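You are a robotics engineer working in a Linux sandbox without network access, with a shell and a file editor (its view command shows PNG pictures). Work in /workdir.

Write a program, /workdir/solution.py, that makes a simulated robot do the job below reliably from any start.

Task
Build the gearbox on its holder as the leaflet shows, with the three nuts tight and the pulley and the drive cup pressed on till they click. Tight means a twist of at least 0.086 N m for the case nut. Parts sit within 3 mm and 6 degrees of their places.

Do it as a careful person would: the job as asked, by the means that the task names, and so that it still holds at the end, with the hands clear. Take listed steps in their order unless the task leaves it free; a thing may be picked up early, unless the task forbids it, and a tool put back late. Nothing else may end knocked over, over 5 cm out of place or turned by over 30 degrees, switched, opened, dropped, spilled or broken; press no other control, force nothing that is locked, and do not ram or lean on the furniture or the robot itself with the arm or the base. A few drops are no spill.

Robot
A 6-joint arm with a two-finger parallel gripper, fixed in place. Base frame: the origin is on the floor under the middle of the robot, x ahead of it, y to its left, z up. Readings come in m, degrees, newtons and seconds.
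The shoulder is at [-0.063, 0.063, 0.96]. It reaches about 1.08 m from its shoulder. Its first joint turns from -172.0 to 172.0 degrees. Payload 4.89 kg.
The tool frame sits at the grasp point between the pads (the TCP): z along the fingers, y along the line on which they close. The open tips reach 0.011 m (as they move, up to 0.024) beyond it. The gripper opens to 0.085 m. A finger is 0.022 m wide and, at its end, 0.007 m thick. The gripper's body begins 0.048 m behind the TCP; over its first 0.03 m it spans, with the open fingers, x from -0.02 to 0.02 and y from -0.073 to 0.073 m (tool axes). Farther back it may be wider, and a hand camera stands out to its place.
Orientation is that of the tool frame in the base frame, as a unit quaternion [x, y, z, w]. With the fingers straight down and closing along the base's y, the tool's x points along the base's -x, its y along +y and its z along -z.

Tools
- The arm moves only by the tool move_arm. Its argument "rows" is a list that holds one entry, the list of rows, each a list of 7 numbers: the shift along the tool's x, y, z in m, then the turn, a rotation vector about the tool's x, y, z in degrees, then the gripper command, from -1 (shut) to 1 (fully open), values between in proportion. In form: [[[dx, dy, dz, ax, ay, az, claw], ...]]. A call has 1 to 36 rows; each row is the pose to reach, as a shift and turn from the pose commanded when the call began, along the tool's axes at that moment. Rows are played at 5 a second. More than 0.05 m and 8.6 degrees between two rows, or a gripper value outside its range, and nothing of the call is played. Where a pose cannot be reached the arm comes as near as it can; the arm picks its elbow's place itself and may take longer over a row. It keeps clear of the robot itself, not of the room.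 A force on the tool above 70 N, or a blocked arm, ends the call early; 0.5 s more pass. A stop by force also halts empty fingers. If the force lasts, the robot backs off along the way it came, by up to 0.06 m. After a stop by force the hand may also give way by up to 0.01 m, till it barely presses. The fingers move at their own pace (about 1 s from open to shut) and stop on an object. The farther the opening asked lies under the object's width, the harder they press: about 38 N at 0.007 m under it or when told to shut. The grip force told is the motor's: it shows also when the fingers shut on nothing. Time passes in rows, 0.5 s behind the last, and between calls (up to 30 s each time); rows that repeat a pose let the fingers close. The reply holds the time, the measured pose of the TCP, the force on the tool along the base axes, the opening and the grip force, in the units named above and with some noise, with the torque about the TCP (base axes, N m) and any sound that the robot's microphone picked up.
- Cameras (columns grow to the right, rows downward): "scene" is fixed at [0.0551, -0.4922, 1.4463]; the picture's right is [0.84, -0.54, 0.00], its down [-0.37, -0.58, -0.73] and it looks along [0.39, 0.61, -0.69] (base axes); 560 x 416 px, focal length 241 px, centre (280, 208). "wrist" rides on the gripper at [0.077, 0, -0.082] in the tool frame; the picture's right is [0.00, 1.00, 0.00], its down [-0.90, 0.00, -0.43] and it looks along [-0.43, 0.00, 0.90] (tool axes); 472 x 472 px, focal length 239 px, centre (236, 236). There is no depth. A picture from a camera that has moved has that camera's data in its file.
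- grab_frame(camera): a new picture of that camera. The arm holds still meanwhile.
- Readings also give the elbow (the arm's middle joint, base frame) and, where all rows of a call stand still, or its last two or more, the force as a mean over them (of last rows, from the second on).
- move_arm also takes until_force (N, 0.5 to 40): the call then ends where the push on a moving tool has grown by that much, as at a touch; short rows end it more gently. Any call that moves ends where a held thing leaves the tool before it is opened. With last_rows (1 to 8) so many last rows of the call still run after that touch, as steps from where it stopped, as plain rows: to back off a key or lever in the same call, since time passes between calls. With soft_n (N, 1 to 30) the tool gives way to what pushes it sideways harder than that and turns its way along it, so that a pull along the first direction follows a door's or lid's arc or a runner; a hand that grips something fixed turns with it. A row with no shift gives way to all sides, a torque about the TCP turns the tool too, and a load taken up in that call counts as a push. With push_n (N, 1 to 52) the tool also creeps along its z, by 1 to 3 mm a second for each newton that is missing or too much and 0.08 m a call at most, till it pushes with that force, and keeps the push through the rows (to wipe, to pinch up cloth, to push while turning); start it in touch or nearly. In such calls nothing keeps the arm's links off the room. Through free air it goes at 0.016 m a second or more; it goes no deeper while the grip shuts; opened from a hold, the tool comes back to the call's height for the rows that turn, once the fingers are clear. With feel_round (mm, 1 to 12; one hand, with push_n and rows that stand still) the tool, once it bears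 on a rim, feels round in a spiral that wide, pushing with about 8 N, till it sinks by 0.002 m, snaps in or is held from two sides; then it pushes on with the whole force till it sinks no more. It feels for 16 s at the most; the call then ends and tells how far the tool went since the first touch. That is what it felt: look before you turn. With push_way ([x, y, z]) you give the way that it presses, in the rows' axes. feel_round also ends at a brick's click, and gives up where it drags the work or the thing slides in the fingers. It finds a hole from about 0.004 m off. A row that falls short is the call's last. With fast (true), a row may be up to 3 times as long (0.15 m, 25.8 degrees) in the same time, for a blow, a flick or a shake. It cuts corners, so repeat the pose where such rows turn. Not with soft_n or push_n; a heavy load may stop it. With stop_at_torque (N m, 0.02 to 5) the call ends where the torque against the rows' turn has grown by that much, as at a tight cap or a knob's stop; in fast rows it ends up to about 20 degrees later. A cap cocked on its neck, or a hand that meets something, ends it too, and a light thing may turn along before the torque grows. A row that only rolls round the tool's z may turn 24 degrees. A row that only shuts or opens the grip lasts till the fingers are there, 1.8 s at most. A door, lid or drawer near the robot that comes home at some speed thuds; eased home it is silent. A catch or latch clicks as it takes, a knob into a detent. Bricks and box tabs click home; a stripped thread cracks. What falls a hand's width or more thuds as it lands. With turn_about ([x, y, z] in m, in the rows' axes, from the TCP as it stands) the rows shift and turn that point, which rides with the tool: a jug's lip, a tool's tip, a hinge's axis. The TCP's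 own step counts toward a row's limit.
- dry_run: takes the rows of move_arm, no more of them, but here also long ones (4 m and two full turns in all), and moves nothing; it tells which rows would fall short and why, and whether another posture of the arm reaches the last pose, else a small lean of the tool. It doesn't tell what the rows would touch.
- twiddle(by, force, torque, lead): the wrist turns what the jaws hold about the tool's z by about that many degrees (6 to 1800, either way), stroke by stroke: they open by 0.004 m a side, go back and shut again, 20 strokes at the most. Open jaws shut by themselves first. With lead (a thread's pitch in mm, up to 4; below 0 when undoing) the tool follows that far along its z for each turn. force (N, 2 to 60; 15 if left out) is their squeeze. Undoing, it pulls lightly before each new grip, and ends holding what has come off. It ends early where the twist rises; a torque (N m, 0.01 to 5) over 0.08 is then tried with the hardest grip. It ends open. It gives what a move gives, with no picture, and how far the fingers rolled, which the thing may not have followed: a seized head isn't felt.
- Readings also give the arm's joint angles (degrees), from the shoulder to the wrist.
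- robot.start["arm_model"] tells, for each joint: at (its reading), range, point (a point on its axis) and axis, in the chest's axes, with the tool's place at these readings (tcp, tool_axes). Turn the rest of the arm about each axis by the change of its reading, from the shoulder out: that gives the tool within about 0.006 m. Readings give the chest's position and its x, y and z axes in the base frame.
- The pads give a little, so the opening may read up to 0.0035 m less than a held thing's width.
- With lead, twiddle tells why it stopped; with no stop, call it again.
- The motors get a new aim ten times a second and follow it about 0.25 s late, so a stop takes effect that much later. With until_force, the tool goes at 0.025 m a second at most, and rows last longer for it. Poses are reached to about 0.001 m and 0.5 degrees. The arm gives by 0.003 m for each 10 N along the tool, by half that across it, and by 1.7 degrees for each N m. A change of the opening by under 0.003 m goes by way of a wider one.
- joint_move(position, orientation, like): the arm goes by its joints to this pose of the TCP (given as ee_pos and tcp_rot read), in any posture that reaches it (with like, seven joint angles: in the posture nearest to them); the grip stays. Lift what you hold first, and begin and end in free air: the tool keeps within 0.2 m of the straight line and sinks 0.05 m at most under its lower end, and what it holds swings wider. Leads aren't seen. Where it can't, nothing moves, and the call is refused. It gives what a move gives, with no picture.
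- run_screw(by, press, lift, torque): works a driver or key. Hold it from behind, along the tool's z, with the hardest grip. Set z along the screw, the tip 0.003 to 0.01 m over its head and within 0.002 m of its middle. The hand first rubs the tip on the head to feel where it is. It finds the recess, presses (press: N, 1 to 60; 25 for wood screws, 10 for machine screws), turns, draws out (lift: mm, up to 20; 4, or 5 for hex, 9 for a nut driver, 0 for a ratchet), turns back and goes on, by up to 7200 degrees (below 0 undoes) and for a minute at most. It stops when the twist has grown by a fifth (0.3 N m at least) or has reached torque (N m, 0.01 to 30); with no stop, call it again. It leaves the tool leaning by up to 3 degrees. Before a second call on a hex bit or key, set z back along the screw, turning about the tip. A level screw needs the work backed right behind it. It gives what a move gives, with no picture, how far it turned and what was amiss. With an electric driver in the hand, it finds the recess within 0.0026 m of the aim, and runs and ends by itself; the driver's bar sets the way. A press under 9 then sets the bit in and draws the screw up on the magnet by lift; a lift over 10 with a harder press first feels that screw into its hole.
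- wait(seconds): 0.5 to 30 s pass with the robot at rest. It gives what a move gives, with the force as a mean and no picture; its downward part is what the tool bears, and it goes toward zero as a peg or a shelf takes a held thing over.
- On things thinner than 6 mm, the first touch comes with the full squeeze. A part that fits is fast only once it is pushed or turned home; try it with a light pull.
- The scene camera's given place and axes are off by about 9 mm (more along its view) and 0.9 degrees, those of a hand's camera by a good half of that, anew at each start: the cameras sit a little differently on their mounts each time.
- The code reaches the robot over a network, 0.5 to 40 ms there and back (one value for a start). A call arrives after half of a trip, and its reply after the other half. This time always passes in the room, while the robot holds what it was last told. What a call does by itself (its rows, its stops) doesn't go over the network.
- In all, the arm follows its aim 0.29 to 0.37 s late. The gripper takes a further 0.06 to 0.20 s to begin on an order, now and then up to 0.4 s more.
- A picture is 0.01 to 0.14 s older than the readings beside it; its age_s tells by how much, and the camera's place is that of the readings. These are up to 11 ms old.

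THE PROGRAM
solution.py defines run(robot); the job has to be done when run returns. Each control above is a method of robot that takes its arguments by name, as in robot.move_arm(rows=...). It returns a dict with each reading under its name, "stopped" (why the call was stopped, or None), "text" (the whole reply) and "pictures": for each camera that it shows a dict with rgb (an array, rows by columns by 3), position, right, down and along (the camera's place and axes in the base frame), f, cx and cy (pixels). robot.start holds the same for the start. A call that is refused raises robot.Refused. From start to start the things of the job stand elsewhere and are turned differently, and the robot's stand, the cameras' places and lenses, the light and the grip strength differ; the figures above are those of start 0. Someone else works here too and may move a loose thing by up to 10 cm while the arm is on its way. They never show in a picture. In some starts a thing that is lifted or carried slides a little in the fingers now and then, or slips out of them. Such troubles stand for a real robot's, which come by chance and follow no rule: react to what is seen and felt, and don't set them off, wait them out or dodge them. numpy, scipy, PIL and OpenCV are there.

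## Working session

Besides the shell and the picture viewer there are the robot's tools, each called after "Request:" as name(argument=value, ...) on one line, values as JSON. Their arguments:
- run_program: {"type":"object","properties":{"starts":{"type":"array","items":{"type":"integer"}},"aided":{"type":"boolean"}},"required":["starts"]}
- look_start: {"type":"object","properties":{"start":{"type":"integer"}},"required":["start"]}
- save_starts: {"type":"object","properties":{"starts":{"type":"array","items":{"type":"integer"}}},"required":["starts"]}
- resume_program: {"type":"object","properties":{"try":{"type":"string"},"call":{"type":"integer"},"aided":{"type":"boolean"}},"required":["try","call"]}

Start 0 reads:
time: 0.0
ee_pos: [0.1652, 0.4981, 1.0667]
tcp_rot: [0.0, 1.0, 0.0, 0.0]
force: [0.4, -0.1, -0.6]
ft_torque: [-0.02, -0.01, -0.02]
gripper_width: 0.085
grasp_force: 0.1
joint angles: [62.8, 0.9, 0.0, 100.3, 101.2, 90.0, 62.8]
elbow: [0.0571, 0.0092, 1.3867]
chest position: [0.0001, -0.0001, 0.9601]
chest axes: [[1.0, 0.0, 0.0], [0.0, 1.0, 0.0], [0.0, 0.0, 1.0]]
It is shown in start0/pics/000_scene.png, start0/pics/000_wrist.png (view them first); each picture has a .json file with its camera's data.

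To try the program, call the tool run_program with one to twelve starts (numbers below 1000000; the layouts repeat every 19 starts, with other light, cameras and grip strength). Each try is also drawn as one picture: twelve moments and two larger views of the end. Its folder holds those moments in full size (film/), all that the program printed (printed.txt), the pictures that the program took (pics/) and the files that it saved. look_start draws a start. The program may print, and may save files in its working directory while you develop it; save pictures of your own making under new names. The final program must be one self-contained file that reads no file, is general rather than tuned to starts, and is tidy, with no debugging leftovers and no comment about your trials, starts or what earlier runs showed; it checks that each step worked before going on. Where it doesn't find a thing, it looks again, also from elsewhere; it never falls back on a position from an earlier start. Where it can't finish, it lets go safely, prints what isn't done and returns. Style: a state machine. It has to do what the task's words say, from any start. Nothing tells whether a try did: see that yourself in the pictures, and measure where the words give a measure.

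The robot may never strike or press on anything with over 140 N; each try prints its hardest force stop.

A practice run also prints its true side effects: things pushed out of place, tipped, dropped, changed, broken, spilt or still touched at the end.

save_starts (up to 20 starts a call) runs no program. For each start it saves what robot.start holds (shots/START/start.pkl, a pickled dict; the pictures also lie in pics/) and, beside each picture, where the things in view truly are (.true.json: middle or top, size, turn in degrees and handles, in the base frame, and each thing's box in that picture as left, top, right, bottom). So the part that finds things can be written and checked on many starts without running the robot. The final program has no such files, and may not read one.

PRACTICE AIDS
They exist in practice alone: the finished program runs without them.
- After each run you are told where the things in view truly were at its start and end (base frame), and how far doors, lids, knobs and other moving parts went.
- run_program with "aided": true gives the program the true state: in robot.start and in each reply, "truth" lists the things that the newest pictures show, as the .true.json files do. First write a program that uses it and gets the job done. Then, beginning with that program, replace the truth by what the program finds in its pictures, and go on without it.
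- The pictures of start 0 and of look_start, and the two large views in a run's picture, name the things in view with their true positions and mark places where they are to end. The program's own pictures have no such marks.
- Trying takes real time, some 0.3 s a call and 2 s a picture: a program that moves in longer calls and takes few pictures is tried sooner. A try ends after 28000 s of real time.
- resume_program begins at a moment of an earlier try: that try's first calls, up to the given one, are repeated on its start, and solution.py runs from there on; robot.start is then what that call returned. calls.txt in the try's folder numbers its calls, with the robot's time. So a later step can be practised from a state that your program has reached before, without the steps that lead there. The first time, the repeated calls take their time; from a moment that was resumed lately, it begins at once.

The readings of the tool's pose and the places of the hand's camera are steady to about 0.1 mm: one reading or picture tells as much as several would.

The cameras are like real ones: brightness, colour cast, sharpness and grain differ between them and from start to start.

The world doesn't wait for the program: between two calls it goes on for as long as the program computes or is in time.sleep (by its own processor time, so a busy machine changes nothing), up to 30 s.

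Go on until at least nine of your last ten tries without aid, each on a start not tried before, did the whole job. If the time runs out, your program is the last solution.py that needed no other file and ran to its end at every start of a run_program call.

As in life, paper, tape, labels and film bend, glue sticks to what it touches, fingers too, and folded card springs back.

```bash
cd /workdir; ls -laR . | head -50; cat start0/pics/*.json; nproc; free -g; python3 -V; pip list 2>/dev/null
```

```text
.:
total 16
drwxr-xr-x  4 agent agent 4096 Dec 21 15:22 .
drwxr-xr-x 22 root  root  4096 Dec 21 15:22 ..
drwxr-xr-x  2 agent agent 4096 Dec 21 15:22 pics
drwxr-xr-x  3 agent agent 4096 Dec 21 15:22 start0

./pics:
total 8
drwxr-xr-x 2 agent agent 4096 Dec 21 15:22 .
drwxr-xr-x 4 agent agent 4096 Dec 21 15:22 ..

./start0:
total 12
drwxr-xr-x 3 agent agent 4096 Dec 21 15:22 .
drwxr-xr-x 4 agent agent 4096 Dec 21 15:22 ..
drwxr-xr-x 2 agent agent 4096 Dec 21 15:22 pics

./start0/pics:
total 620
drwxr-xr-x 2 agent agent   4096 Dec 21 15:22 .
drwxr-xr-x 3 agent agent   4096 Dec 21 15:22 ..
-rw-r--r-- 1 agent agent    199 Jan  1  1970 000_scene.json
-rw-r--r-- 1 agent agent 344879 Jan  1  1970 000_scene.png
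-rw-r--r-- 1 agent agent    196 Jan  1  1970 000_wrist.json
-rw-r--r-- 1 agent agent 266525 Jan  1  1970 000_wrist.png
{"position": [0.0551, -0.4922, 1.4463], "right": [0.8399, -0.5427, 0.0], "down": [-0.3728, -0.5769, -0.7268], "along": [0.3945, 0.6105, -0.6868], "f": 241.2, "cx": 280.0, "cy": 208.0, "age_s": 0.105}{"position": [0.0877, 0.4976, 1.1473], "right": [-0.0003, 1.0, 0.0009], "down": [0.9026, -0.0001, 0.4304], "along": [0.4304, 0.0009, -0.9026], "f": 238.7, "cx": 236.0, "cy": 236.0, "age_s": 0.031}2
               total        used        free      shared  buff/cache   available
Mem:               3           0           3           0           0           3
Swap:              0           0           0
Python 3.13.15
```

View /workdir/start0/pics/000_scene.png

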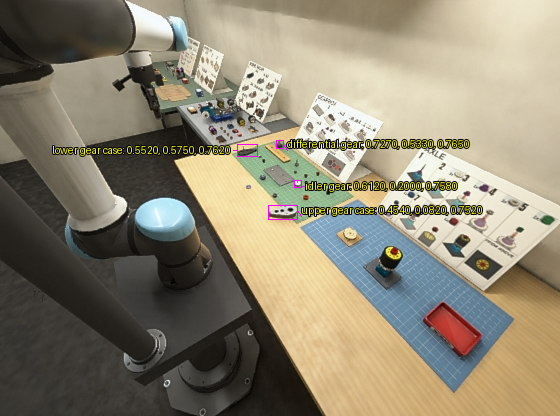

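View /workdir/start0/pics/000_wrist.png

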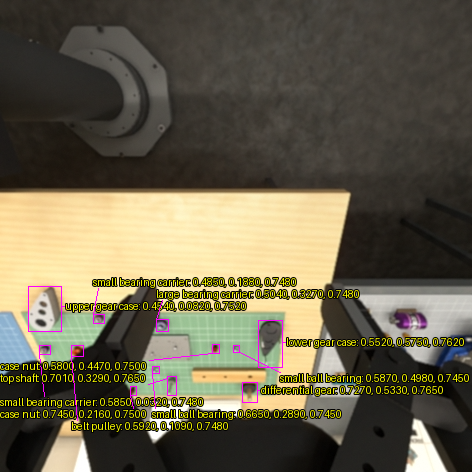

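Request:
save_starts(starts=[0,1,2,3,4,5,6,7,8,9,10,11,12,13,14,15,16,17,18])

```text
shots/0: start.pkl, pics/000_scene.true.json, pics/000_wrist.true.json
shots/1: start.pkl, pics/000_scene.true.json, pics/000_wrist.true.json
shots/2: start.pkl, pics/000_scene.true.json, pics/000_wrist.true.json
shots/3: start.pkl, pics/000_scene.true.json, pics/000_wrist.true.json
shots/4: start.pkl, pics/000_scene.true.json, pics/000_wrist.true.json
shots/5: start.pkl, pics/000_scene.true.json, pics/000_wrist.true.json
shots/6: start.pkl, pics/000_scene.true.json, pics/000_wrist.true.json
shots/7: start.pkl, pics/000_scene.true.json, pics/000_wrist.true.json
shots/8: start.pkl, pics/000_scene.true.json, pics/000_wrist.true.json
shots/9: start.pkl, pics/000_scene.true.json, pics/000_wrist.true.json
shots/10: start.pkl, pics/000_scene.true.json, pics/000_wrist.true.json
shots/11: start.pkl, pics/000_scene.true.json, pics/000_wrist.true.json
shots/12: start.pkl, pics/000_scene.true.json, pics/000_wrist.true.json
shots/13: start.pkl, pics/000_scene.true.json, pics/000_wrist.true.json
shots/14: start.pkl, pics/000_scene.true.json, pics/000_wrist.true.json
shots/15: start.pkl, pics/000_scene.true.json, pics/000_wrist.true.json
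shots/16: start.pkl, pics/000_scene.true.json, pics/000_wrist.true.json
shots/17: start.pkl, pics/000_scene.true.json, pics/000_wrist.true.json
shots/18: start.pkl, pics/000_scene.true.json, pics/000_wrist.true.json
```

Request:
look_start(start=1)

```text
time: 0.0
ee_pos: [0.4295, 0.4463, 1.0179]
tcp_rot: [0.0, 1.0, 0.0, 0.0]
force: [0.1, -0.5, -0.3]
ft_torque: [0.01, -0.02, 0.05]
gripper_width: 0.0854
grasp_force: 0.0
joint angles: [37.0, 12.1, 0.0, 95.1, 107.2, 90.0, 37.0]
elbow: [0.1273, 0.06, 1.3761]
chest position: [0.0001, 0.0001, 0.96]
chest axes: [[1.0, 0.0, 0.0], [0.0, 1.0, 0.0], [0.0, 0.0, 1.0]]
pictures: runs/002_start1/pics/000_scene.png, runs/002_start1/pics/000_wrist.png
```

```bash
cd /workdir; ls -R runs shots/0; cat shots/0/pics/*.true.json; python3 -c "
import pickle
d=pickle.load(open('shots/0/start.pkl','rb'))
for k,v in d.items():
    if k!='pictures': print(k,v)
print({k:{a:(b if a!='rgb' else b.shape) for a,b in v.items()} for k,v in d['pictures'].items()})
"; python3 -c "
import numpy,scipy,PIL,cv2;print(numpy.__version__,scipy.__version__,PIL.__version__,cv2.__version__)"; python3 -c "import torch"; python3 -c "import sklearn"; python3 -c "import matplotlib"; which gcc g++ cc
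```

```text
runs:
002_start1

runs/002_start1:
pics

runs/002_start1/pics:
000_scene.json
000_scene.png
000_wrist.json
000_wrist.png

shots/0:
pics
start.pkl

shots/0/pics:
000_scene.json
000_scene.png
000_scene.true.json
000_wrist.json
000_wrist.png
000_wrist.true.json
{"time_s": 0.0, "things": [{"name": "lower gear case", "centre": [0.552, 0.575, 0.762], "size": [0.112, 0.054, 0.041], "yaw": -7.0, "tilt": 0, "foot_top_z": [0.742, 0.783], "box": [237, 144, 257, 156]}, {"name": "upper gear case", "centre": [0.454, 0.082, 0.752], "size": [0.112, 0.054, 0.022], "yaw": 157.0, "tilt": 2, "foot_top_z": [0.74, 0.765], "box": [268, 205, 297, 219]}, {"name": "differential gear", "centre": [0.727, 0.533, 0.765], "size": [0.038, 0.038, 0.045], "yaw": 99.0, "tilt": 0, "foot_top_z": [0.742, 0.787], "box": [276, 140, 283, 148]}, {"name": "large bearing carrier", "centre": [0.504, 0.327, 0.748], "size": [0.029, 0.029, 0.012], "yaw": -11.0, "tilt": 0, "foot_top_z": [0.742, 0.754]}, {"name": "small ball bearing", "centre": [0.587, 0.498, 0.745], "size": [0.016, 0.016, 0.007], "yaw": -140.0, "tilt": 0, "foot_top_z": [0.742, 0.749]}, {"name": "idler gear", "centre": [0.612, 0.2, 0.758], "size": [0.026, 0.026, 0.031], "yaw": -97.0, "tilt": 0, "foot_top_z": [0.742, 0.773], "box": [294, 180, 301, 187]}, {"name": "small bearing carrier", "centre": [0.585, 0.032, 0.748], "size": [0.021, 0.021, 0.012], "yaw": -143.0, "tilt": 0, "foot_top_z": [0.742, 0.754]}, {"name": "small ball bearing", "centre": [0.665, 0.289, 0.745], "size": [0.016, 0.016, 0.007], "yaw": -96.0, "tilt": 0, "foot_top_z": [0.742, 0.749]}, {"name": "top shaft", "centre": [0.701, 0.329, 0.765], "size": [0.018, 0.018, 0.045], "yaw": 70.0, "tilt": 0, "foot_top_z": [0.742, 0.787]}, {"name": "small bearing carrier", "centre": [0.485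, 0.188, 0.748], "size": [0.021, 0.021, 0.012], "yaw": -20.0, "tilt": 0, "foot_top_z": [0.742, 0.754]}, {"name": "case nut", "centre": [0.58, 0.447, 0.75], "size": [0.016, 0.016, 0.015], "yaw": 145.0, "tilt": 0, "foot_top_z": [0.742, 0.757]}, {"name": "case nut", "centre": [0.745, 0.216, 0.75], "size": [0.016, 0.016, 0.015], "yaw": 55.0, "tilt": 0, "foot_top_z": [0.742, 0.757]}, {"name": "belt pulley", "centre": [0.592, 0.109, 0.748], "size": [0.024, 0.024, 0.013], "yaw": 20.0, "tilt": 0, "foot_top_z": [0.742, 0.755]}]}{"time_s": 0.0, "things": [{"name": "lower gear case", "centre": [0.552, 0.575, 0.762], "size": [0.112, 0.054, 0.041], "yaw": -7.0, "tilt": 0, "foot_top_z": [0.742, 0.783], "box": [258, 320, 282, 367]}, {"name": "upper gear case", "centre": [0.454, 0.082, 0.752], "size": [0.112, 0.054, 0.022], "yaw": 157.0, "tilt": 2, "foot_top_z": [0.74, 0.765], "box": [28, 286, 61, 331]}, {"name": "differential gear", "centre": [0.727, 0.533, 0.765], "size": [0.038, 0.038, 0.045], "yaw": 99.0, "tilt": 0, "foot_top_z": [0.742, 0.787], "box": [242, 382, 257, 402]}, {"name": "large bearing carrier", "centre": [0.504, 0.327, 0.748], "size": [0.029, 0.029, 0.012], "yaw": -11.0, "tilt": 0, "foot_top_z": [0.742, 0.754], "box": [156, 319, 168, 331]}, {"name": "small ball bearing", "centre": [0.587, 0.498, 0.745], "size": [0.016, 0.016, 0.007], "yaw": -140.0, "tilt": 0, "foot_top_z": [0.742, 0.749], "box": [233, 345, 239, 352]}, {"name": "idler gear", "centre": [0.612, 0.2, 0.758], "size": [0.026, 0.026, 0.031], "yaw": -97.0, "tilt": 0, "foot_top_z": [0.742, 0.773]}, {"name": "small bearing carrier", "centre": [0.585, 0.032, 0.748], "size": [0.021, 0.021, 0.012], "yaw": -143.0, "tilt": 0, "foot_top_z": [0.742, 0.754], "box": [39, 345, 50, 354]}, {"name": "small ball bearing", "centre":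 [0.665, 0.289, 0.745], "size": [0.016, 0.016, 0.007], "yaw": -96.0, "tilt": 0, "foot_top_z": [0.742, 0.749], "box": [152, 366, 159, 373]}, {"name": "top shaft", "centre": [0.701, 0.329, 0.765], "size": [0.018, 0.018, 0.045], "yaw": 70.0, "tilt": 0, "foot_top_z": [0.742, 0.787], "box": [167, 376, 176, 395]}, {"name": "small bearing carrier", "centre": [0.485, 0.188, 0.748], "size": [0.021, 0.021, 0.012], "yaw": -20.0, "tilt": 0, "foot_top_z": [0.742, 0.754], "box": [93, 314, 104, 323]}, {"name": "case nut", "centre": [0.58, 0.447, 0.75], "size": [0.016, 0.016, 0.015], "yaw": 145.0, "tilt": 0, "foot_top_z": [0.742, 0.757], "box": [212, 344, 219, 353]}, {"name": "case nut", "centre": [0.745, 0.216, 0.75], "size": [0.016, 0.016, 0.015], "yaw": 55.0, "tilt": 0, "foot_top_z": [0.742, 0.757], "box": [130, 386, 136, 395]}, {"name": "belt pulley", "centre": [0.592, 0.109, 0.748], "size": [0.024, 0.024, 0.013], "yaw": 20.0, "tilt": 0, "foot_top_z": [0.742, 0.755], "box": [71, 345, 83, 356]}]}stopped None
text time: 0.0
ee_pos: [0.1652, 0.4981, 1.0667]
tcp_rot: [0.0, 1.0, 0.0, 0.0]
force: [0.4, -0.1, -0.6]
ft_torque: [-0.02, -0.01, -0.02]
gripper_width: 0.085
grasp_force: 0.1
joint angles: [62.8, 0.9, 0.0, 100.3, 101.2, 90.0, 62.8]
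elbow: [0.0571, 0.0092, 1.3867]
chest position: [0.0001, -0.0001, 0.9601]
chest axes: [[1.0, 0.0, 0.0], [0.0, 1.0, 0.0], [0.0, 0.0, 1.0]]
time 0.0
ee_pos [0.1652, 0.4981, 1.0667]
tcp_rot [0.0, 1.0, 0.0, 0.0]
force [0.4, -0.1, -0.6]
ft_torque [-0.02, -0.01, -0.02]
gripper_width 0.085
grasp_force 0.1
joint angles [62.8, 0.9, 0.0, 100.3, 101.2, 90.0, 62.8]
elbow [0.0571, 0.0092, 1.3867]
chest position [0.0001, -0.0001, 0.9601]
chest axes [[1.0, 0.0, 0.0], [0.0, 1.0, 0.0], [0.0, 0.0, 1.0]]
arm_model {'at': [62.8, 0.9, 0.0, 100.29, 101.19, 90.0, 62.8], 'range': [[-170.0, 170.0], [-95.0, 112.0], [0.0, 0.0], [2.0, 164.0], [-66.0, 273.0], [-170.0, 170.0], [-175.0, 175.0]], 'point': [[0.06, 0.0, 0.0], [-0.0627, 0.0631, 0.0], [-0.0627, 0.0631, 0.0], [0.0568, 0.0091, 0.4249], [0.2326, 0.3511, 0.3489], [0.1196, 0.4092, 0.3489], [0.1653, 0.4981, 0.2489]], 'axis': [[0.0, 0.0, 1.0], [-0.8894, 0.4571, 0.0], [0.0, 0.0, 0.0], [-0.8894, 0.4571, 0.0], [0.8894, -0.4571, 0.0], [-0.4571, -0.8894, 0.0], [0.0, 0.0, -1.0]], 'slides': [False, False, False, False, False, False, False], 'tcp': [0.1653, 0.4981, 0.1068], 'tool_axes': [[-1.0, 0.0, 0.0], [0.0, 1.0, 0.0], [0.0, 0.0, -1.0]]}
{'scene': {'position': array([ 0.0551, -0.4922,  1.4463]), 'right': array([ 0.8399, -0.5427,  0.    ]), 'down': array([-0.3728, -0.5769, -0.7268]), 'along': array([ 0.3945,  0.6105, -0.6868]), 'f': 241.2, 'cx': 280.0, 'cy': 208.0, 'age_s': 0.105, 'rgb': (416, 560, 3)}, 'wrist': {'position': array([0.0877, 0.4976, 1.1473]), 'right': array([-3.e-04,  1.e+00,  9.e-04]), 'down': array([ 9.026e-01, -1.000e-04,  4.304e-01]), 'along': array([ 4.304e-01,  9.000e-04, -9.026e-01]), 'f': 238.7, 'cx': 236.0, 'cy': 236.0, 'age_s': 0.031, 'rgb': (472, 472, 3)}}
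2.3.5 1.16.1 12.3.0 4.12.0Traceback (most recent call last):
  File "<string>", line 1, in <module>
    import torch
ModuleNotFoundError: No module named 'torch'
Traceback (most recent call last):
  File "<string>", line 1, in <module>
    import sklearn
ModuleNotFoundError: No module named 'sklearn'
Traceback (most recent call last):
  File "<string>", line 1, in <module>
    import matplotlib
ModuleNotFoundError: No module named 'matplotlib'
which: no gcc in (/usr/local/sbin:/usr/local/bin:/usr/sbin:/usr/bin:/sbin:/bin)
which: no g++ in (/usr/local/sbin:/usr/local/bin:/usr/sbin:/usr/bin:/sbin:/bin)
which: no cc in (/usr/local/sbin:/usr/local/bin:/usr/sbin:/usr/bin:/sbin:/bin)
```

View /workdir/runs/002_start1/pics/000_wrist.png

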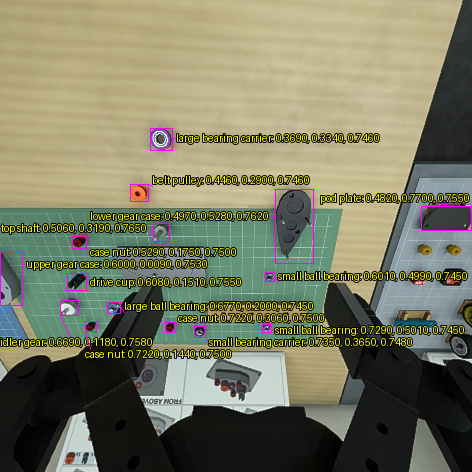

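View /workdir/runs/002_start1/pics/000_scene.png

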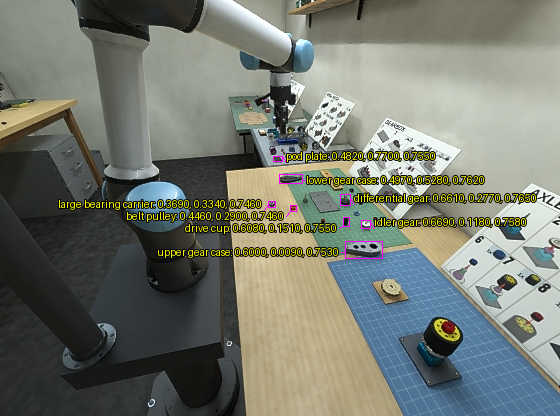

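```bash
cd /workdir; python3 -c "
import json,pickle
for s in range(19):
    seen={}
    d=pickle.load(open(f'shots/{s}/start.pkl','rb'))
    for c in ['scene','wrist']:
        for t in json.load(open(f'shots/{s}/pics/000_{c}.true.json'))['things']:
            seen[(t['name'],tuple(t['centre']))]=t
    print('== start',s,d['ee_pos'],d['tcp_rot'],d['arm_model']['point'][0], d['chest position'],{c:(d['pictures'][c]['f'],d['pictures'][c]['rgb'].shape) for c in d['pictures']})
    if s<5:
      for k in sorted(seen):
        t=seen[k]; print('  ',{a:b for a,b in t.items() if a!='box'})
    else:
      import numpy as np
      P=np.array([k[1] for k in seen]); print('   n',len(seen),P.min(0),P.max(0), min(t['foot_top_z'][0] for t in seen.values()))
"
```

```text
== start 0 [0.1652, 0.4981, 1.0667] [0.0, 1.0, 0.0, 0.0] [0.06, 0.0, 0.0] [0.0001, -0.0001, 0.9601] {'scene': (241.2, (416, 560, 3)), 'wrist': (238.7, (472, 472, 3))}
   {'name': 'belt pulley', 'centre': [0.592, 0.109, 0.748], 'size': [0.024, 0.024, 0.013], 'yaw': 20.0, 'tilt': 0, 'foot_top_z': [0.742, 0.755]}
   {'name': 'case nut', 'centre': [0.58, 0.447, 0.75], 'size': [0.016, 0.016, 0.015], 'yaw': 145.0, 'tilt': 0, 'foot_top_z': [0.742, 0.757]}
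   {'name': 'case nut', 'centre': [0.745, 0.216, 0.75], 'size': [0.016, 0.016, 0.015], 'yaw': 55.0, 'tilt': 0, 'foot_top_z': [0.742, 0.757]}
   {'name': 'differential gear', 'centre': [0.727, 0.533, 0.765], 'size': [0.038, 0.038, 0.045], 'yaw': 99.0, 'tilt': 0, 'foot_top_z': [0.742, 0.787]}
   {'name': 'idler gear', 'centre': [0.612, 0.2, 0.758], 'size': [0.026, 0.026, 0.031], 'yaw': -97.0, 'tilt': 0, 'foot_top_z': [0.742, 0.773]}
   {'name': 'large bearing carrier', 'centre': [0.504, 0.327, 0.748], 'size': [0.029, 0.029, 0.012], 'yaw': -11.0, 'tilt': 0, 'foot_top_z': [0.742, 0.754]}
   {'name': 'lower gear case', 'centre': [0.552, 0.575, 0.762], 'size': [0.112, 0.054, 0.041], 'yaw': -7.0, 'tilt': 0, 'foot_top_z': [0.742, 0.783]}
   {'name': 'small ball bearing', 'centre': [0.587, 0.498, 0.745], 'size': [0.016, 0.016, 0.007], 'yaw': -140.0, 'tilt': 0, 'foot_top_z': [0.742, 0.749]}
   {'name': 'small ball bearing', 'centre': [0.665, 0.289, 0.745], 'size': [0.016, 0.016, 0.007], 'yaw': -96.0, 'tilt': 0, 'foot_top_z': [0.742, 0.749]}
   {'name': 'small bearing carrier', 'centre': [0.485, 0.188, 0.748], 'size': [0.021, 0.021, 0.012], 'yaw': -20.0, 'tilt': 0, 'foot_top_z': [0.742, 0.754]}
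   {'name': 'small bearing carrier', 'centre': [0.585, 0.032, 0.748], 'size': [0.021, 0.021, 0.012], 'yaw': -143.0, 'tilt': 0, 'foot_top_z': [0.742, 0.754]}
   {'name': 'top shaft', 'centre': [0.701, 0.329, 0.765], 'size': [0.018, 0.018, 0.045], 'yaw': 70.0, 'tilt': 0, 'foot_top_z': [0.742, 0.787]}
   {'name': 'upper gear case', 'centre': [0.454, 0.082, 0.752], 'size': [0.112, 0.054, 0.022], 'yaw': 157.0, 'tilt': 2, 'foot_top_z': [0.74, 0.765]}
== start 1 [0.4295, 0.4463, 1.0179] [0.0, 1.0, 0.0, 0.0] [0.06, 0.0, 0.0] [0.0001, 0.0001, 0.96] {'scene': (245.6, (416, 560, 3)), 'wrist': (238.7, (472, 472, 3))}
   {'name': 'belt pulley', 'centre': [0.446, 0.29, 0.746], 'size': [0.024, 0.024, 0.013], 'yaw': 100.0, 'tilt': 0, 'foot_top_z': [0.74, 0.753]}
   {'name': 'case nut', 'centre': [0.529, 0.175, 0.75], 'size': [0.016, 0.016, 0.015], 'yaw': -87.0, 'tilt': 0, 'foot_top_z': [0.742, 0.757]}
   {'name': 'case nut', 'centre': [0.722, 0.144, 0.75], 'size': [0.016, 0.016, 0.015], 'yaw': -153.0, 'tilt': 0, 'foot_top_z': [0.742, 0.757]}
   {'name': 'case nut', 'centre': [0.722, 0.306, 0.75], 'size': [0.016, 0.016, 0.015], 'yaw': 167.0, 'tilt': 0, 'foot_top_z': [0.742, 0.757]}
   {'name': 'differential gear', 'centre': [0.661, 0.277, 0.765], 'size': [0.038, 0.038, 0.045], 'yaw': 98.0, 'tilt': 0, 'foot_top_z': [0.742, 0.787]}
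   {'name': 'drive cup', 'centre': [0.608, 0.151, 0.755], 'size': [0.018, 0.018, 0.026], 'yaw': -105.0, 'tilt': 0, 'foot_top_z': [0.742, 0.768]}
   {'name': 'idler gear', 'centre': [0.669, 0.118, 0.758], 'size': [0.026, 0.026, 0.031], 'yaw': 77.0, 'tilt': 0, 'foot_top_z': [0.742, 0.773]}
   {'name': 'large ball bearing', 'centre': [0.677, 0.2, 0.745], 'size': [0.024, 0.024, 0.007], 'yaw': 100.0, 'tilt': 0, 'foot_top_z': [0.742, 0.749]}
   {'name': 'large bearing carrier', 'centre': [0.369, 0.334, 0.746], 'size': [0.029, 0.029, 0.012], 'yaw': -156.0, 'tilt': 0, 'foot_top_z': [0.74, 0.752]}
   {'name': 'lower gear case', 'centre': [0.497, 0.528, 0.762], 'size': [0.112, 0.054, 0.041], 'yaw': -5.0, 'tilt': 0, 'foot_top_z': [0.742, 0.783]}
   {'name': 'pod plate', 'centre': [0.482, 0.77, 0.755], 'size': [0.072, 0.039, 0.003], 'yaw': -90.0, 'tilt': 0, 'foot_top_z': [0.754, 0.757]}
   {'name': 'small ball bearing', 'centre': [0.601, 0.499, 0.745], 'size': [0.016, 0.016, 0.007], 'yaw': 137.0, 'tilt': 0, 'foot_top_z': [0.742, 0.749]}
   {'name': 'small ball bearing', 'centre': [0.729, 0.501, 0.745], 'size': [0.016, 0.016, 0.007], 'yaw': 105.0, 'tilt': 0, 'foot_top_z': [0.742, 0.749]}
   {'name': 'small bearing carrier', 'centre': [0.735, 0.365, 0.748], 'size': [0.021, 0.021, 0.012], 'yaw': -23.0, 'tilt': 0, 'foot_top_z': [0.742, 0.754]}
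   {'name': 'top shaft', 'centre': [0.506, 0.319, 0.765], 'size': [0.018, 0.018, 0.045], 'yaw': 179.0, 'tilt': 0, 'foot_top_z': [0.742, 0.787]}
   {'name': 'upper gear case', 'centre': [0.6, 0.009, 0.753], 'size': [0.112, 0.054, 0.022], 'yaw': 171.0, 'tilt': 0, 'foot_top_z': [0.742, 0.764]}
== start 2 [0.3663, -0.4592, 0.9863] [0.0, 1.0, 0.0, 0.0] [0.06, 0.0, 0.0] [-0.0, -0.0001, 0.96] {'scene': (213.5, (416, 560, 3)), 'wrist': (238.7, (472, 472, 3))}
   {'name': 'belt pulley', 'centre': [0.291, -0.898, 0.748], 'size': [0.024, 0.024, 0.013], 'yaw': -174.0, 'tilt': 0, 'foot_top_z': [0.742, 0.755]}
   {'name': 'case nut', 'centre': [0.397, -0.96, 0.75], 'size': [0.016, 0.016, 0.015], 'yaw': -130.0, 'tilt': 0, 'foot_top_z': [0.742, 0.757]}
   {'name': 'case nut', 'centre': [0.471, -0.719, 0.75], 'size': [0.016, 0.016, 0.015], 'yaw': 125.0, 'tilt': 0, 'foot_top_z': [0.742, 0.757]}
   {'name': 'case nut', 'centre': [0.473, -0.341, 0.748], 'size': [0.016, 0.016, 0.015], 'yaw': -44.0, 'tilt': 0, 'foot_top_z': [0.74, 0.755]}
   {'name': 'differential gear', 'centre': [0.446, -0.441, 0.764], 'size': [0.038, 0.038, 0.045], 'yaw': 50.0, 'tilt': 29, 'foot_top_z': [0.731, 0.797]}
   {'name': 'drive cup', 'centre': [0.215, -0.714, 0.753], 'size': [0.018, 0.018, 0.026], 'yaw': 157.0, 'tilt': 0, 'foot_top_z': [0.74, 0.766]}
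   {'name': 'idler gear', 'centre': [0.39, -0.461, 0.758], 'size': [0.026, 0.026, 0.031], 'yaw': -8.0, 'tilt': 0, 'foot_top_z': [0.742, 0.773]}
   {'name': 'large ball bearing', 'centre': [0.468, -0.773, 0.745], 'size': [0.024, 0.024, 0.007], 'yaw': -79.0, 'tilt': 0, 'foot_top_z': [0.742, 0.749]}
   {'name': 'large bearing carrier', 'centre': [0.208, -0.651, 0.746], 'size': [0.029, 0.029, 0.012], 'yaw': 15.0, 'tilt': 0, 'foot_top_z': [0.74, 0.752]}
   {'name': 'lower gear case', 'centre': [0.237, -0.546, 0.762], 'size': [0.112, 0.054, 0.041], 'yaw': -39.0, 'tilt': 1, 'foot_top_z': [0.74, 0.784]}
   {'name': 'small ball bearing', 'centre': [0.364, -0.535, 0.745], 'size': [0.016, 0.016, 0.007], 'yaw': -112.0, 'tilt': 0, 'foot_top_z': [0.742, 0.749]}
   {'name': 'small ball bearing', 'centre': [0.537, -0.608, 0.745], 'size': [0.016, 0.016, 0.007], 'yaw': 126.0, 'tilt': 0, 'foot_top_z': [0.742, 0.749]}
   {'name': 'small bearing carrier', 'centre': [0.36, -0.823, 0.748], 'size': [0.021, 0.021, 0.012], 'yaw': 157.0, 'tilt': 0, 'foot_top_z': [0.742, 0.754]}
   {'name': 'small bearing carrier', 'centre': [0.518, -0.671, 0.748], 'size': [0.021, 0.021, 0.012], 'yaw': 154.0, 'tilt': 0, 'foot_top_z': [0.742, 0.754]}
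   {'name': 'top shaft', 'centre': [0.474, -0.648, 0.765], 'size': [0.018, 0.018, 0.045], 'yaw': 5.0, 'tilt': 0, 'foot_top_z': [0.742, 0.787]}
   {'name': 'upper gear case', 'centre': [0.47, -0.861, 0.753], 'size': [0.112, 0.054, 0.022], 'yaw': -30.0, 'tilt': 0, 'foot_top_z': [0.742, 0.764]}
== start 3 [0.5327, 0.1743, 1.0652] [0.0, 1.0, 0.0, 0.0] [0.06, 0.0, 0.0] [-0.0001, -0.0002, 0.9598] {'scene': (288.4, (416, 560, 3)), 'wrist': (238.7, (472, 472, 3))}
   {'name': 'belt pulley', 'centre': [0.541, 0.346, 0.746], 'size': [0.024, 0.024, 0.013], 'yaw': -14.0, 'tilt': 0, 'foot_top_z': [0.74, 0.753]}
   {'name': 'case nut', 'centre': [0.507, 0.403, 0.748], 'size': [0.016, 0.016, 0.015], 'yaw': 119.0, 'tilt': 0, 'foot_top_z': [0.74, 0.755]}
   {'name': 'case nut', 'centre': [0.632, 0.194, 0.75], 'size': [0.016, 0.016, 0.015], 'yaw': 162.0, 'tilt': 0, 'foot_top_z': [0.742, 0.757]}
   {'name': 'case nut', 'centre': [0.854, 0.589, 0.75], 'size': [0.016, 0.016, 0.015], 'yaw': 15.0, 'tilt': 0, 'foot_top_z': [0.742, 0.757]}
   {'name': 'differential gear', 'centre': [0.842, 0.647, 0.765], 'size': [0.038, 0.038, 0.045], 'yaw': 76.0, 'tilt': 0, 'foot_top_z': [0.742, 0.787]}
   {'name': 'drive cup', 'centre': [0.807, 0.211, 0.755], 'size': [0.018, 0.018, 0.026], 'yaw': -139.0, 'tilt': 0, 'foot_top_z': [0.742, 0.768]}
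   {'name': 'idler gear', 'centre': [0.831, 0.274, 0.758], 'size': [0.026, 0.026, 0.031], 'yaw': 139.0, 'tilt': 0, 'foot_top_z': [0.742, 0.773]}
   {'name': 'large ball bearing', 'centre': [0.625, 0.243, 0.745], 'size': [0.024, 0.024, 0.007], 'yaw': -41.0, 'tilt': 0, 'foot_top_z': [0.742, 0.749]}
   {'name': 'large bearing carrier', 'centre': [0.836, 0.478, 0.748], 'size': [0.029, 0.029, 0.012], 'yaw': 158.0, 'tilt': 0, 'foot_top_z': [0.742, 0.754]}
   {'name': 'lower gear case', 'centre': [0.604, 0.583, 0.762], 'size': [0.112, 0.054, 0.041], 'yaw': 47.0, 'tilt': 0, 'foot_top_z': [0.742, 0.783]}
   {'name': 'small ball bearing', 'centre': [0.608, 0.385, 0.745], 'size': [0.016, 0.016, 0.007], 'yaw': -146.0, 'tilt': 0, 'foot_top_z': [0.742, 0.749]}
   {'name': 'small ball bearing', 'centre': [0.7, 0.549, 0.745], 'size': [0.016, 0.016, 0.007], 'yaw': 161.0, 'tilt': 0, 'foot_top_z': [0.742, 0.749]}
   {'name': 'small bearing carrier', 'centre': [0.771, 0.335, 0.748], 'size': [0.021, 0.021, 0.012], 'yaw': -114.0, 'tilt': 0, 'foot_top_z': [0.742, 0.754]}
   {'name': 'small bearing carrier', 'centre': [0.785, 0.116, 0.748], 'size': [0.021, 0.021, 0.012], 'yaw': 53.0, 'tilt': 0, 'foot_top_z': [0.742, 0.754]}
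   {'name': 'top shaft', 'centre': [0.782, 0.387, 0.765], 'size': [0.018, 0.018, 0.045], 'yaw': -80.0, 'tilt': 0, 'foot_top_z': [0.742, 0.787]}
   {'name': 'upper gear case', 'centre': [0.723, 0.235, 0.753], 'size': [0.112, 0.054, 0.022], 'yaw': 75.0, 'tilt': 0, 'foot_top_z': [0.742, 0.764]}
== start 4 [0.2719, 0.5675, 1.0841] [0.0, 1.0, 0.0, 0.0] [0.06, 0.0, 0.0] [-0.0, -0.0001, 0.9599] {'scene': (276.1, (416, 560, 3)), 'wrist': (238.7, (472, 472, 3))}
   {'name': 'belt pulley', 'centre': [0.669, 0.089, 0.748], 'size': [0.024, 0.024, 0.013], 'yaw': -83.0, 'tilt': 0, 'foot_top_z': [0.742, 0.755]}
   {'name': 'case nut', 'centre': [0.647, -0.097, 0.748], 'size': [0.016, 0.016, 0.015], 'yaw': 110.0, 'tilt': 0, 'foot_top_z': [0.74, 0.755]}
   {'name': 'case nut', 'centre': [0.802, -0.011, 0.75], 'size': [0.016, 0.016, 0.015], 'yaw': -140.0, 'tilt': 0, 'foot_top_z': [0.742, 0.757]}
   {'name': 'differential gear', 'centre': [0.699, 0.391, 0.765], 'size': [0.038, 0.038, 0.045], 'yaw': 179.0, 'tilt': 0, 'foot_top_z': [0.742, 0.787]}
   {'name': 'drive cup', 'centre': [0.658, 0.037, 0.755], 'size': [0.018, 0.018, 0.026], 'yaw': -56.0, 'tilt': 0, 'foot_top_z': [0.742, 0.768]}
   {'name': 'idler gear', 'centre': [0.522, 0.462, 0.756], 'size': [0.026, 0.026, 0.031], 'yaw': 56.0, 'tilt': 0, 'foot_top_z': [0.74, 0.771]}
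   {'name': 'large ball bearing', 'centre': [0.574, 0.437, 0.745], 'size': [0.024, 0.024, 0.007], 'yaw': -22.0, 'tilt': 0, 'foot_top_z': [0.742, 0.749]}
   {'name': 'large bearing carrier', 'centre': [0.77, 0.176, 0.748], 'size': [0.029, 0.029, 0.012], 'yaw': -9.0, 'tilt': 0, 'foot_top_z': [0.742, 0.754]}
   {'name': 'lower gear case', 'centre': [0.55, 0.32, 0.762], 'size': [0.112, 0.054, 0.041], 'yaw': 48.0, 'tilt': 2, 'foot_top_z': [0.74, 0.784]}
   {'name': 'small bearing carrier', 'centre': [0.72, -0.016, 0.748], 'size': [0.021, 0.021, 0.012], 'yaw': -100.0, 'tilt': 0, 'foot_top_z': [0.742, 0.754]}
   {'name': 'small bearing carrier', 'centre': [0.758, 0.024, 0.748], 'size': [0.021, 0.021, 0.012], 'yaw': 104.0, 'tilt': 0, 'foot_top_z': [0.742, 0.754]}
   {'name': 'top shaft', 'centre': [0.63, 0.198, 0.765], 'size': [0.018, 0.018, 0.045], 'yaw': 77.0, 'tilt': 0, 'foot_top_z': [0.742, 0.787]}
   {'name': 'upper gear case', 'centre': [0.547, 0.017, 0.752], 'size': [0.112, 0.054, 0.022], 'yaw': 11.0, 'tilt': 1, 'foot_top_z': [0.74, 0.765]}
== start 5 [0.541, 0.0281, 1.0456] [0.0, 1.0, 0.0, 0.0] [0.06, 0.0, 0.0] [-0.0, -0.0001, 0.9601] {'scene': (230.2, (416, 560, 3)), 'wrist': (238.7, (472, 472, 3))}
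   n 16 [ 0.398 -0.31   0.745] [0.698 0.498 0.826] 0.74
== start 6 [0.2851, 0.4157, 1.0678] [0.0, 1.0, 0.0, 0.0] [0.06, 0.0, 0.0] [-0.0, -0.0, 0.9599] {'scene': (229.1, (416, 560, 3)), 'wrist': (238.7, (472, 472, 3))}
   n 15 [0.389 0.066 0.743] [0.811 0.593 0.765] 0.74
== start 7 [0.4112, -0.4458, 1.0592] [0.0, 1.0, 0.0, 0.0] [0.06, 0.0, 0.0] [0.0, -0.0001, 0.96] {'scene': (249.1, (416, 560, 3)), 'wrist': (238.7, (472, 472, 3))}
   n 16 [ 0.209 -0.948  0.743] [ 0.6   -0.411  0.765] 0.74
== start 8 [0.492, -0.0919, 1.0775] [0.0, 1.0, 0.0, 0.0] [0.06, 0.0, 0.0] [-0.0003, -0.0001, 0.9601] {'scene': (227.9, (416, 560, 3)), 'wrist': (238.7, (472, 472, 3))}
   n 16 [ 0.348 -0.145  0.743] [0.744 0.531 0.765] 0.74
== start 9 [0.2787, 0.4841, 1.0849] [0.0, 1.0, 0.0, 0.0] [0.06, 0.0, 0.0] [-0.0, 0.0002, 0.9599] {'scene': (236.4, (416, 560, 3)), 'wrist': (238.7, (472, 472, 3))}
   n 14 [0.4   0.096 0.745] [0.796 0.621 0.765] 0.734
== start 10 [0.5535, 0.0875, 1.0774] [-0.001, 1.0, 0.0, 0.0] [0.06, 0.0, 0.0] [0.0, -0.0, 0.96] {'scene': (278.1, (416, 560, 3)), 'wrist': (238.7, (472, 472, 3))}
   n 15 [ 0.458 -0.21   0.745] [0.781 0.686 0.826] 0.74
== start 11 [-0.1048, -0.7688, 1.028] [0.0, 1.0, 0.0, 0.0] [0.06, 0.0, 0.0] [-0.0001, 0.0002, 0.9597] {'scene': (211.0, (416, 560, 3)), 'wrist': (238.7, (472, 472, 3))}
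   n 16 [-0.019 -1.056  0.745] [ 0.621 -0.428  0.826] 0.74
== start 12 [0.4254, 0.395, 1.0635] [0.0, 1.0, 0.0, 0.0] [0.06, 0.0, 0.0] [0.0, 0.0001, 0.96] {'scene': (284.4, (416, 560, 3)), 'wrist': (238.7, (472, 472, 3))}
   n 16 [ 0.391 -0.101  0.743] [0.751 0.506 0.765] 0.74
== start 13 [0.1473, 0.4211, 1.0436] [0.0, 1.0, 0.0, 0.0] [0.06, 0.0, 0.0] [-0.0002, -0.0, 0.96] {'scene': (250.4, (416, 560, 3)), 'wrist': (238.7, (472, 472, 3))}
   n 12 [0.514 0.148 0.745] [0.842 0.596 0.765] 0.732
== start 14 [0.4347, -0.2393, 1.0782] [0.0, 1.0, 0.0, 0.0] [0.06, 0.0, 0.0] [0.0001, 0.0, 0.9599] {'scene': (277.2, (416, 560, 3)), 'wrist': (238.7, (472, 472, 3))}
   n 15 [ 0.174 -0.786  0.745] [ 0.736 -0.217  0.765] 0.74
== start 15 [0.5246, 0.1971, 0.993] [0.0, 1.0, 0.0, 0.0] [0.06, 0.0, 0.0] [-0.0, -0.0001, 0.96] {'scene': (208.6, (416, 560, 3)), 'wrist': (238.7, (472, 472, 3))}
   n 16 [ 0.512 -0.149  0.743] [0.941 0.436 0.765] 0.74
== start 16 [0.3257, 0.2985, 1.0237] [0.0, 1.0, 0.0, 0.0] [0.06, 0.0, 0.0] [0.0001, 0.0001, 0.9599] {'scene': (223.0, (416, 560, 3)), 'wrist': (238.7, (472, 472, 3))}
   n 16 [0.442 0.01  0.743] [0.776 0.396 0.765] 0.734
== start 17 [0.6442, -0.009, 1.0406] [0.0, 1.0, 0.0, 0.0] [0.06, 0.0, 0.0] [0.0, -0.0001, 0.9601] {'scene': (270.9, (416, 560, 3)), 'wrist': (238.7, (472, 472, 3))}
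   n 16 [0.456 0.008 0.743] [0.864 0.632 0.765] 0.74
== start 18 [0.5434, 0.2695, 1.0122] [0.0, 1.0, 0.0, 0.0] [0.06, 0.0, 0.0] [-0.0, 0.0001, 0.9599] {'scene': (276.3, (416, 560, 3)), 'wrist': (238.7, (472, 472, 3))}
   n 11 [0.187 0.122 0.748] [0.773 0.688 0.826] 0.74
```

```bash
cd /workdir; python3 -c "
from PIL import Image
for k,rng in enumerate([range(0,9),range(9,19)]):
    im=Image.new('RGB',(560*3,416*((len(rng)+2)//3)))
    for i,s in enumerate(rng):
        im.paste(Image.open(f'shots/{s}/pics/000_scene.png'),(560*(i%3),416*(i//3)))
    im.save(f'/tmp/sc{k}.png')
"
```

```text
(no output)
```

View /tmp/sc0.png

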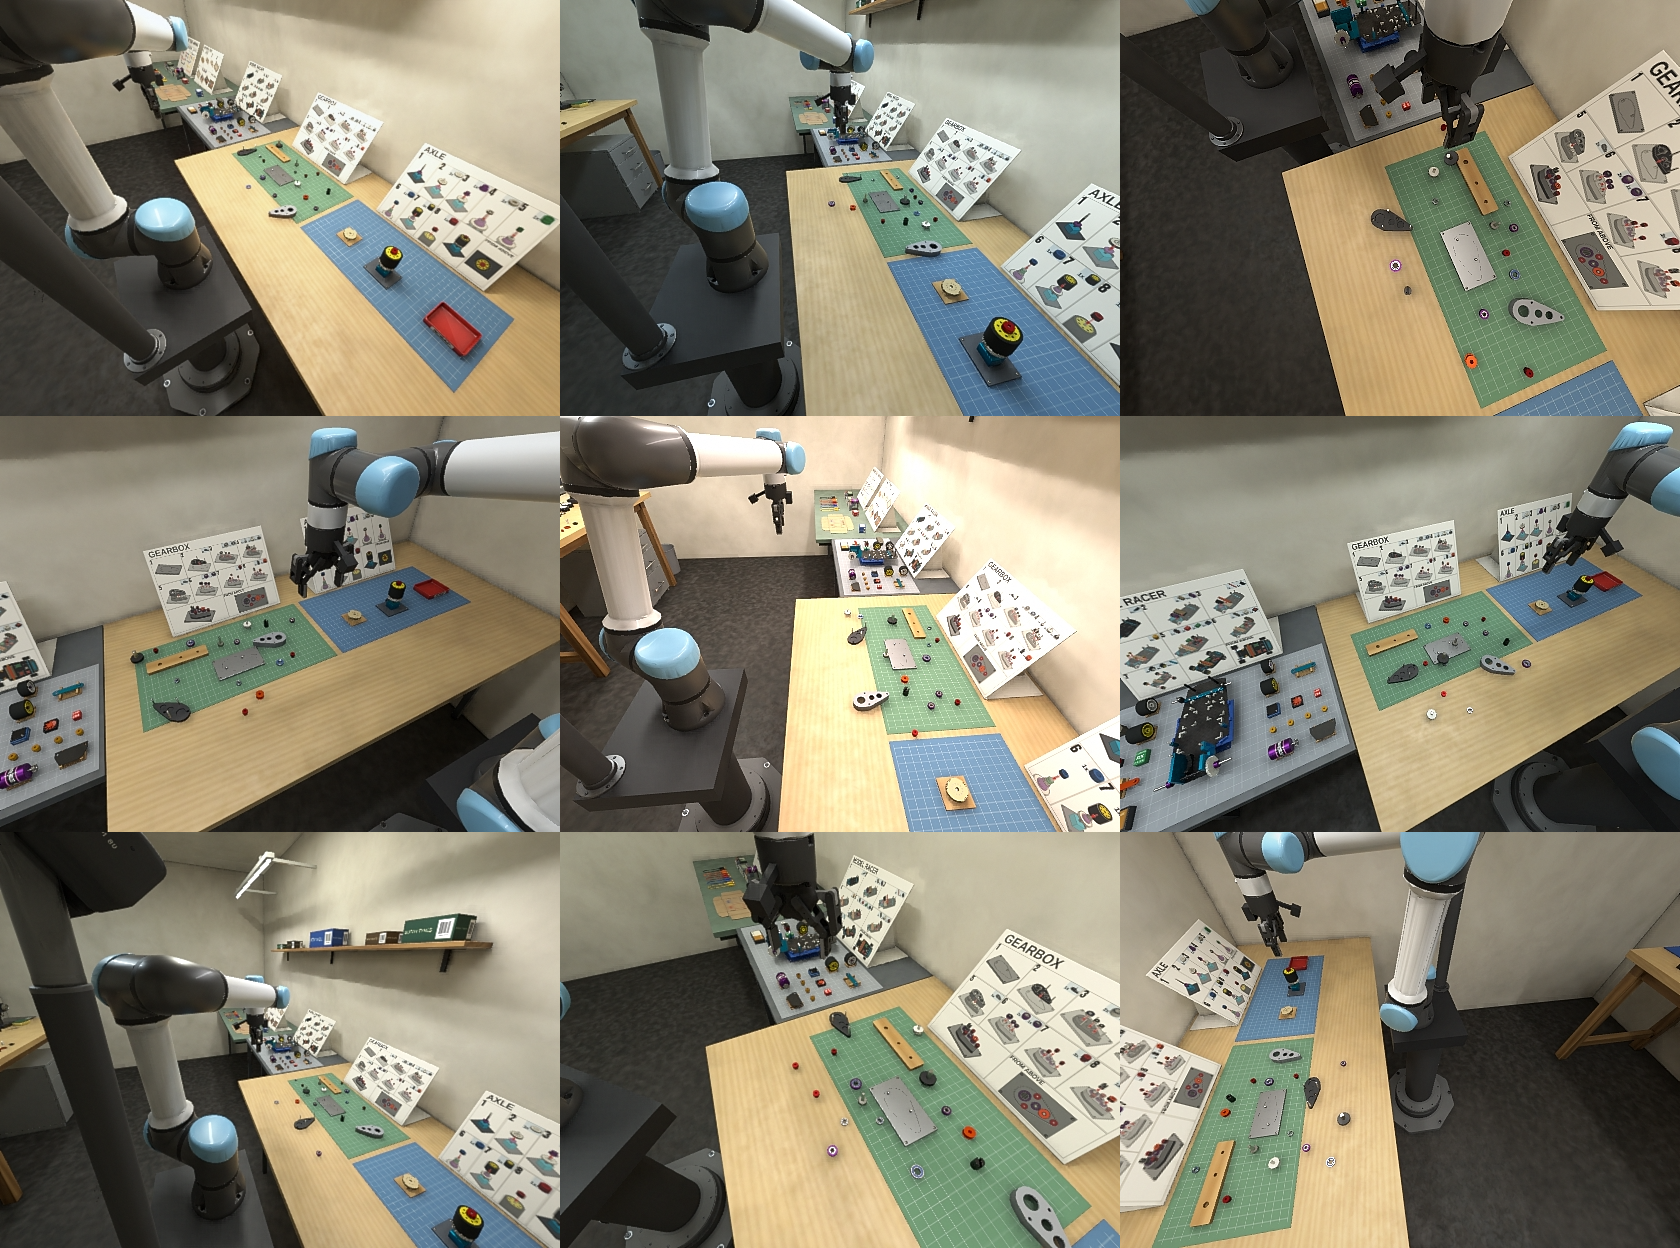

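```bash
cd /workdir; python3 -c "
import pickle,numpy as np
d=pickle.load(open('shots/0/start.pkl','rb'))
p=d['pictures']['scene']
def ray(p,u,v): return p['along']+(u-p['cx'])/p['f']*p['right']+(v-p['cy'])/p['f']*p['down']
def hit(p,u,v,z): 
    r=ray(p,u,v); return p['position']+r*(z-p['position'][2])/r[2]
print(hit(p,293,147,.74),hit(p,337,181,.74))
for z in [.9,.95,1.0]: print(hit(p,316,92,z),hit(p,383,123,z))
print(hit(p,281,176,.745))
"
mkdir -p dev
cat > solution.py <<'EOF'
import numpy as np
from scipy.spatial.transform import Rotation as Rot

class Arm:
    def __init__(s, robot):
        s.r = robot
        s.p = np.array(robot.start['ee_pos'], float)
        s.R = Rot.from_quat(robot.start['tcp_rot']).as_matrix()
        s.g = 1.0
    def go(s, p, R=None, **kw):
        R = s.R if R is None else R
        p = np.array(p, float)
        d = s.R.T @ (p - s.p)
        rv = Rot.from_matrix(s.R.T @ R).as_rotvec(degrees=True)
        n = int(max(1, np.ceil(np.linalg.norm(d)/0.04), np.ceil(np.linalg.norm(rv)/8)))
        rows = [list(d*i/n)+list(rv*i/n)+[s.g] for i in range(1, n+1)]
        rows.append(rows[-1])
        o = s.r.move_arm(rows=[[[float(x) for x in r] for r in rows]], **kw)
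        s.p, s.R = p, R
        print(o['text'], list(o['pictures']))
        return o

DOWN = np.diag([-1., 1, -1])
def run(robot):
    a = Arm(robot)
    a.go([0.5, 0.35, 1.0], DOWN)
    o = robot.grab_frame(camera='wrist'); print(o['text'], o.keys())
    R = Rot.from_euler('y', -55, degrees=True).as_matrix() @ DOWN
    a.go([0.70, 0.35, 1.0], R)
    robot.grab_frame(camera='wrist')
    a.go([0.75, 0.30, 1.0], R)
    robot.grab_frame(camera='wrist')
    robot.grab_frame(camera='scene')
EOF
```

```text
[0.80501371 0.52886362 0.74      ] [0.79554992 0.14572238 0.74      ]
[1.18759013 0.81490496 0.9       ] [1.1771232 0.2461227 0.9      ]
[1.08393919 0.69527243 0.95      ] [1.07443025 0.17854786 0.95      ]
[0.98028825 0.57563991 1.        ] [0.9717373  0.11097302 1.        ]
[0.5866105  0.32125073 0.745     ]
```

Request:
run_program(starts=[0], aided=true)

```text
start 0: the program ran to its end; ended at 6 s after 7 calls; force stops 0; side effects: none; picture: runs/003_start0/film.png
truly, at the start (base frame, m): lower gear case middle [0.552, 0.575, 0.762], turned -7.0 degrees; upper gear case middle [0.454, 0.082, 0.752], turned 157.0 degrees; differential gear middle [0.727, 0.533, 0.765], turned 99.0 degrees; large bearing carrier middle [0.504, 0.327, 0.748], turned -11.0 degrees; small ball bearing middle [0.587, 0.498, 0.745], turned -140.0 degrees; idler gear middle [0.612, 0.2, 0.758], turned -97.0 degrees; small bearing carrier middle [0.585, 0.032, 0.748], turned -143.0 degrees; small ball bearing middle [0.665, 0.289, 0.745], turned -96.0 degrees; top shaft middle [0.701, 0.329, 0.765], turned 70.0 degrees; small bearing carrier middle [0.485, 0.188, 0.748], turned -20.0 degrees; case nut middle [0.58, 0.447, 0.75], turned 145.0 degrees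; case nut middle [0.745, 0.216, 0.75], turned 55.0 degrees; belt pulley middle [0.592, 0.109, 0.748], turned 20.0 degrees
truly, at the end (base frame, m): lower gear case middle [0.552, 0.575, 0.762], turned -7.0 degrees; upper gear case middle [0.454, 0.082, 0.752], turned 157.0 degrees; differential gear middle [0.727, 0.533, 0.765], turned 99.0 degrees; idler gear middle [0.612, 0.2, 0.758], turned -97.0 degrees; leaflet middle [0.896, 0.303, 0.873], turned -90.0 degrees
time: 2.8
ee_pos: [0.4989, 0.3503, 0.9998]
tcp_rot: [0.0, 1.0, 0.0, -0.001]
force: [0.3, 0.7, 1.1]
ft_torque: [0.01, 0.02, 0.0]
gripper_width: 0.085
grasp_force: 0.0
joint angles: [24.8, 10.5, 0.0, 99.7, 110.2, 90.0, 24.8]
elbow: [0.1263, 0.0357, 1.3781]
joints allow a turn about the tool's z of: [150.0, -200.0]
chest position: [0.0001, -0.0001, 0.9601]
chest axes: [[1.0, -0.0001, 0.0], [0.0001, 1.0, 0.0], [0.0, 0.0, 1.0]] []
taken dict_keys(['stopped', 'text', 'taken', 'truth', 'pictures'])
time: 5.0
ee_pos: [0.7004, 0.35, 1.0006]
tcp_rot: [0.0, 0.887, 0.002, 0.461]
force: [-0.4, -0.4, -0.8]
ft_torque: [-0.04, 0.04, -0.01]
gripper_width: 0.085
grasp_force: 0.1
joint angles: [24.6, 28.7, 0.0, 105.2, 186.3, 109.7, 14.8]
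elbow: [0.2413, 0.0902, 1.331]
joints allow a turn about the tool's z of: [160.0, -190.0]
chest position: [0.0001, -0.0001, 0.9601]
chest axes: [[1.0, 0.0, 0.0], [0.0, 1.0, 0.0], [0.0, 0.0, 1.0]] []
time: 6.3
ee_pos: [0.7499, 0.3, 0.9998]
tcp_rot: [0.0, 0.887, 0.001, 0.461]
force: [-0.4, 0.3, -0.7]
ft_torque: [0.01, 0.0, 0.02]
gripper_width: 0.085
grasp_force: 0.1
joint angles: [17.9, 30.3, 0.0, 102.8, 186.7, 104.4, 10.6]
elbow: [0.2611, 0.0728, 1.3303]
joints allow a turn about the tool's z of: [160.0, -180.0]
chest position: [0.0001, -0.0001, 0.9601]
chest axes: [[1.0, -0.0001, 0.0], [0.0001, 1.0, 0.0], [0.0, 0.0, 1.0]] []
```

```bash
cd /workdir; ls -R runs/003_start0; cat runs/003_start0/calls.txt; for f in runs/003_start0/pics/*wrist.png; do python3 -c "
from PIL import Image
im=Image.open('$f').rotate(180).resize((1416,1416),Image.LANCZOS); im.save('/tmp/'+'$f'.split('/')[-1])"; done; ls /tmp/*.png
```

```text
runs/003_start0:
calls.txt
film
film.png
pics
printed.txt
solution.py

runs/003_start0/film:
00_0s.png
01_0s.png
02_5s.png
03_5s.png
04_5s.png
05_5s.png
06_6s.png
07_6s.png
08_6s.png
09_6s.png
10_6s.png
11_6s.png

runs/003_start0/pics:
000_scene.json
000_scene.png
000_wrist.json
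000_wrist.png
002_wrist.json
002_wrist.png
005_wrist.json
005_wrist.png
007_wrist.json
007_wrist.png
008_scene.json
008_scene.png
1 2.8 s move_arm
2 2.8 s grab_frame
3 5.0 s move_arm
4 5.1 s grab_frame
5 6.3 s move_arm
6 6.3 s grab_frame
7 6.3 s grab_frame
/tmp/000_wrist.png
/tmp/002_wrist.png
/tmp/005_wrist.png
/tmp/007_wrist.png
/tmp/sc0.png
/tmp/sc1.png
```

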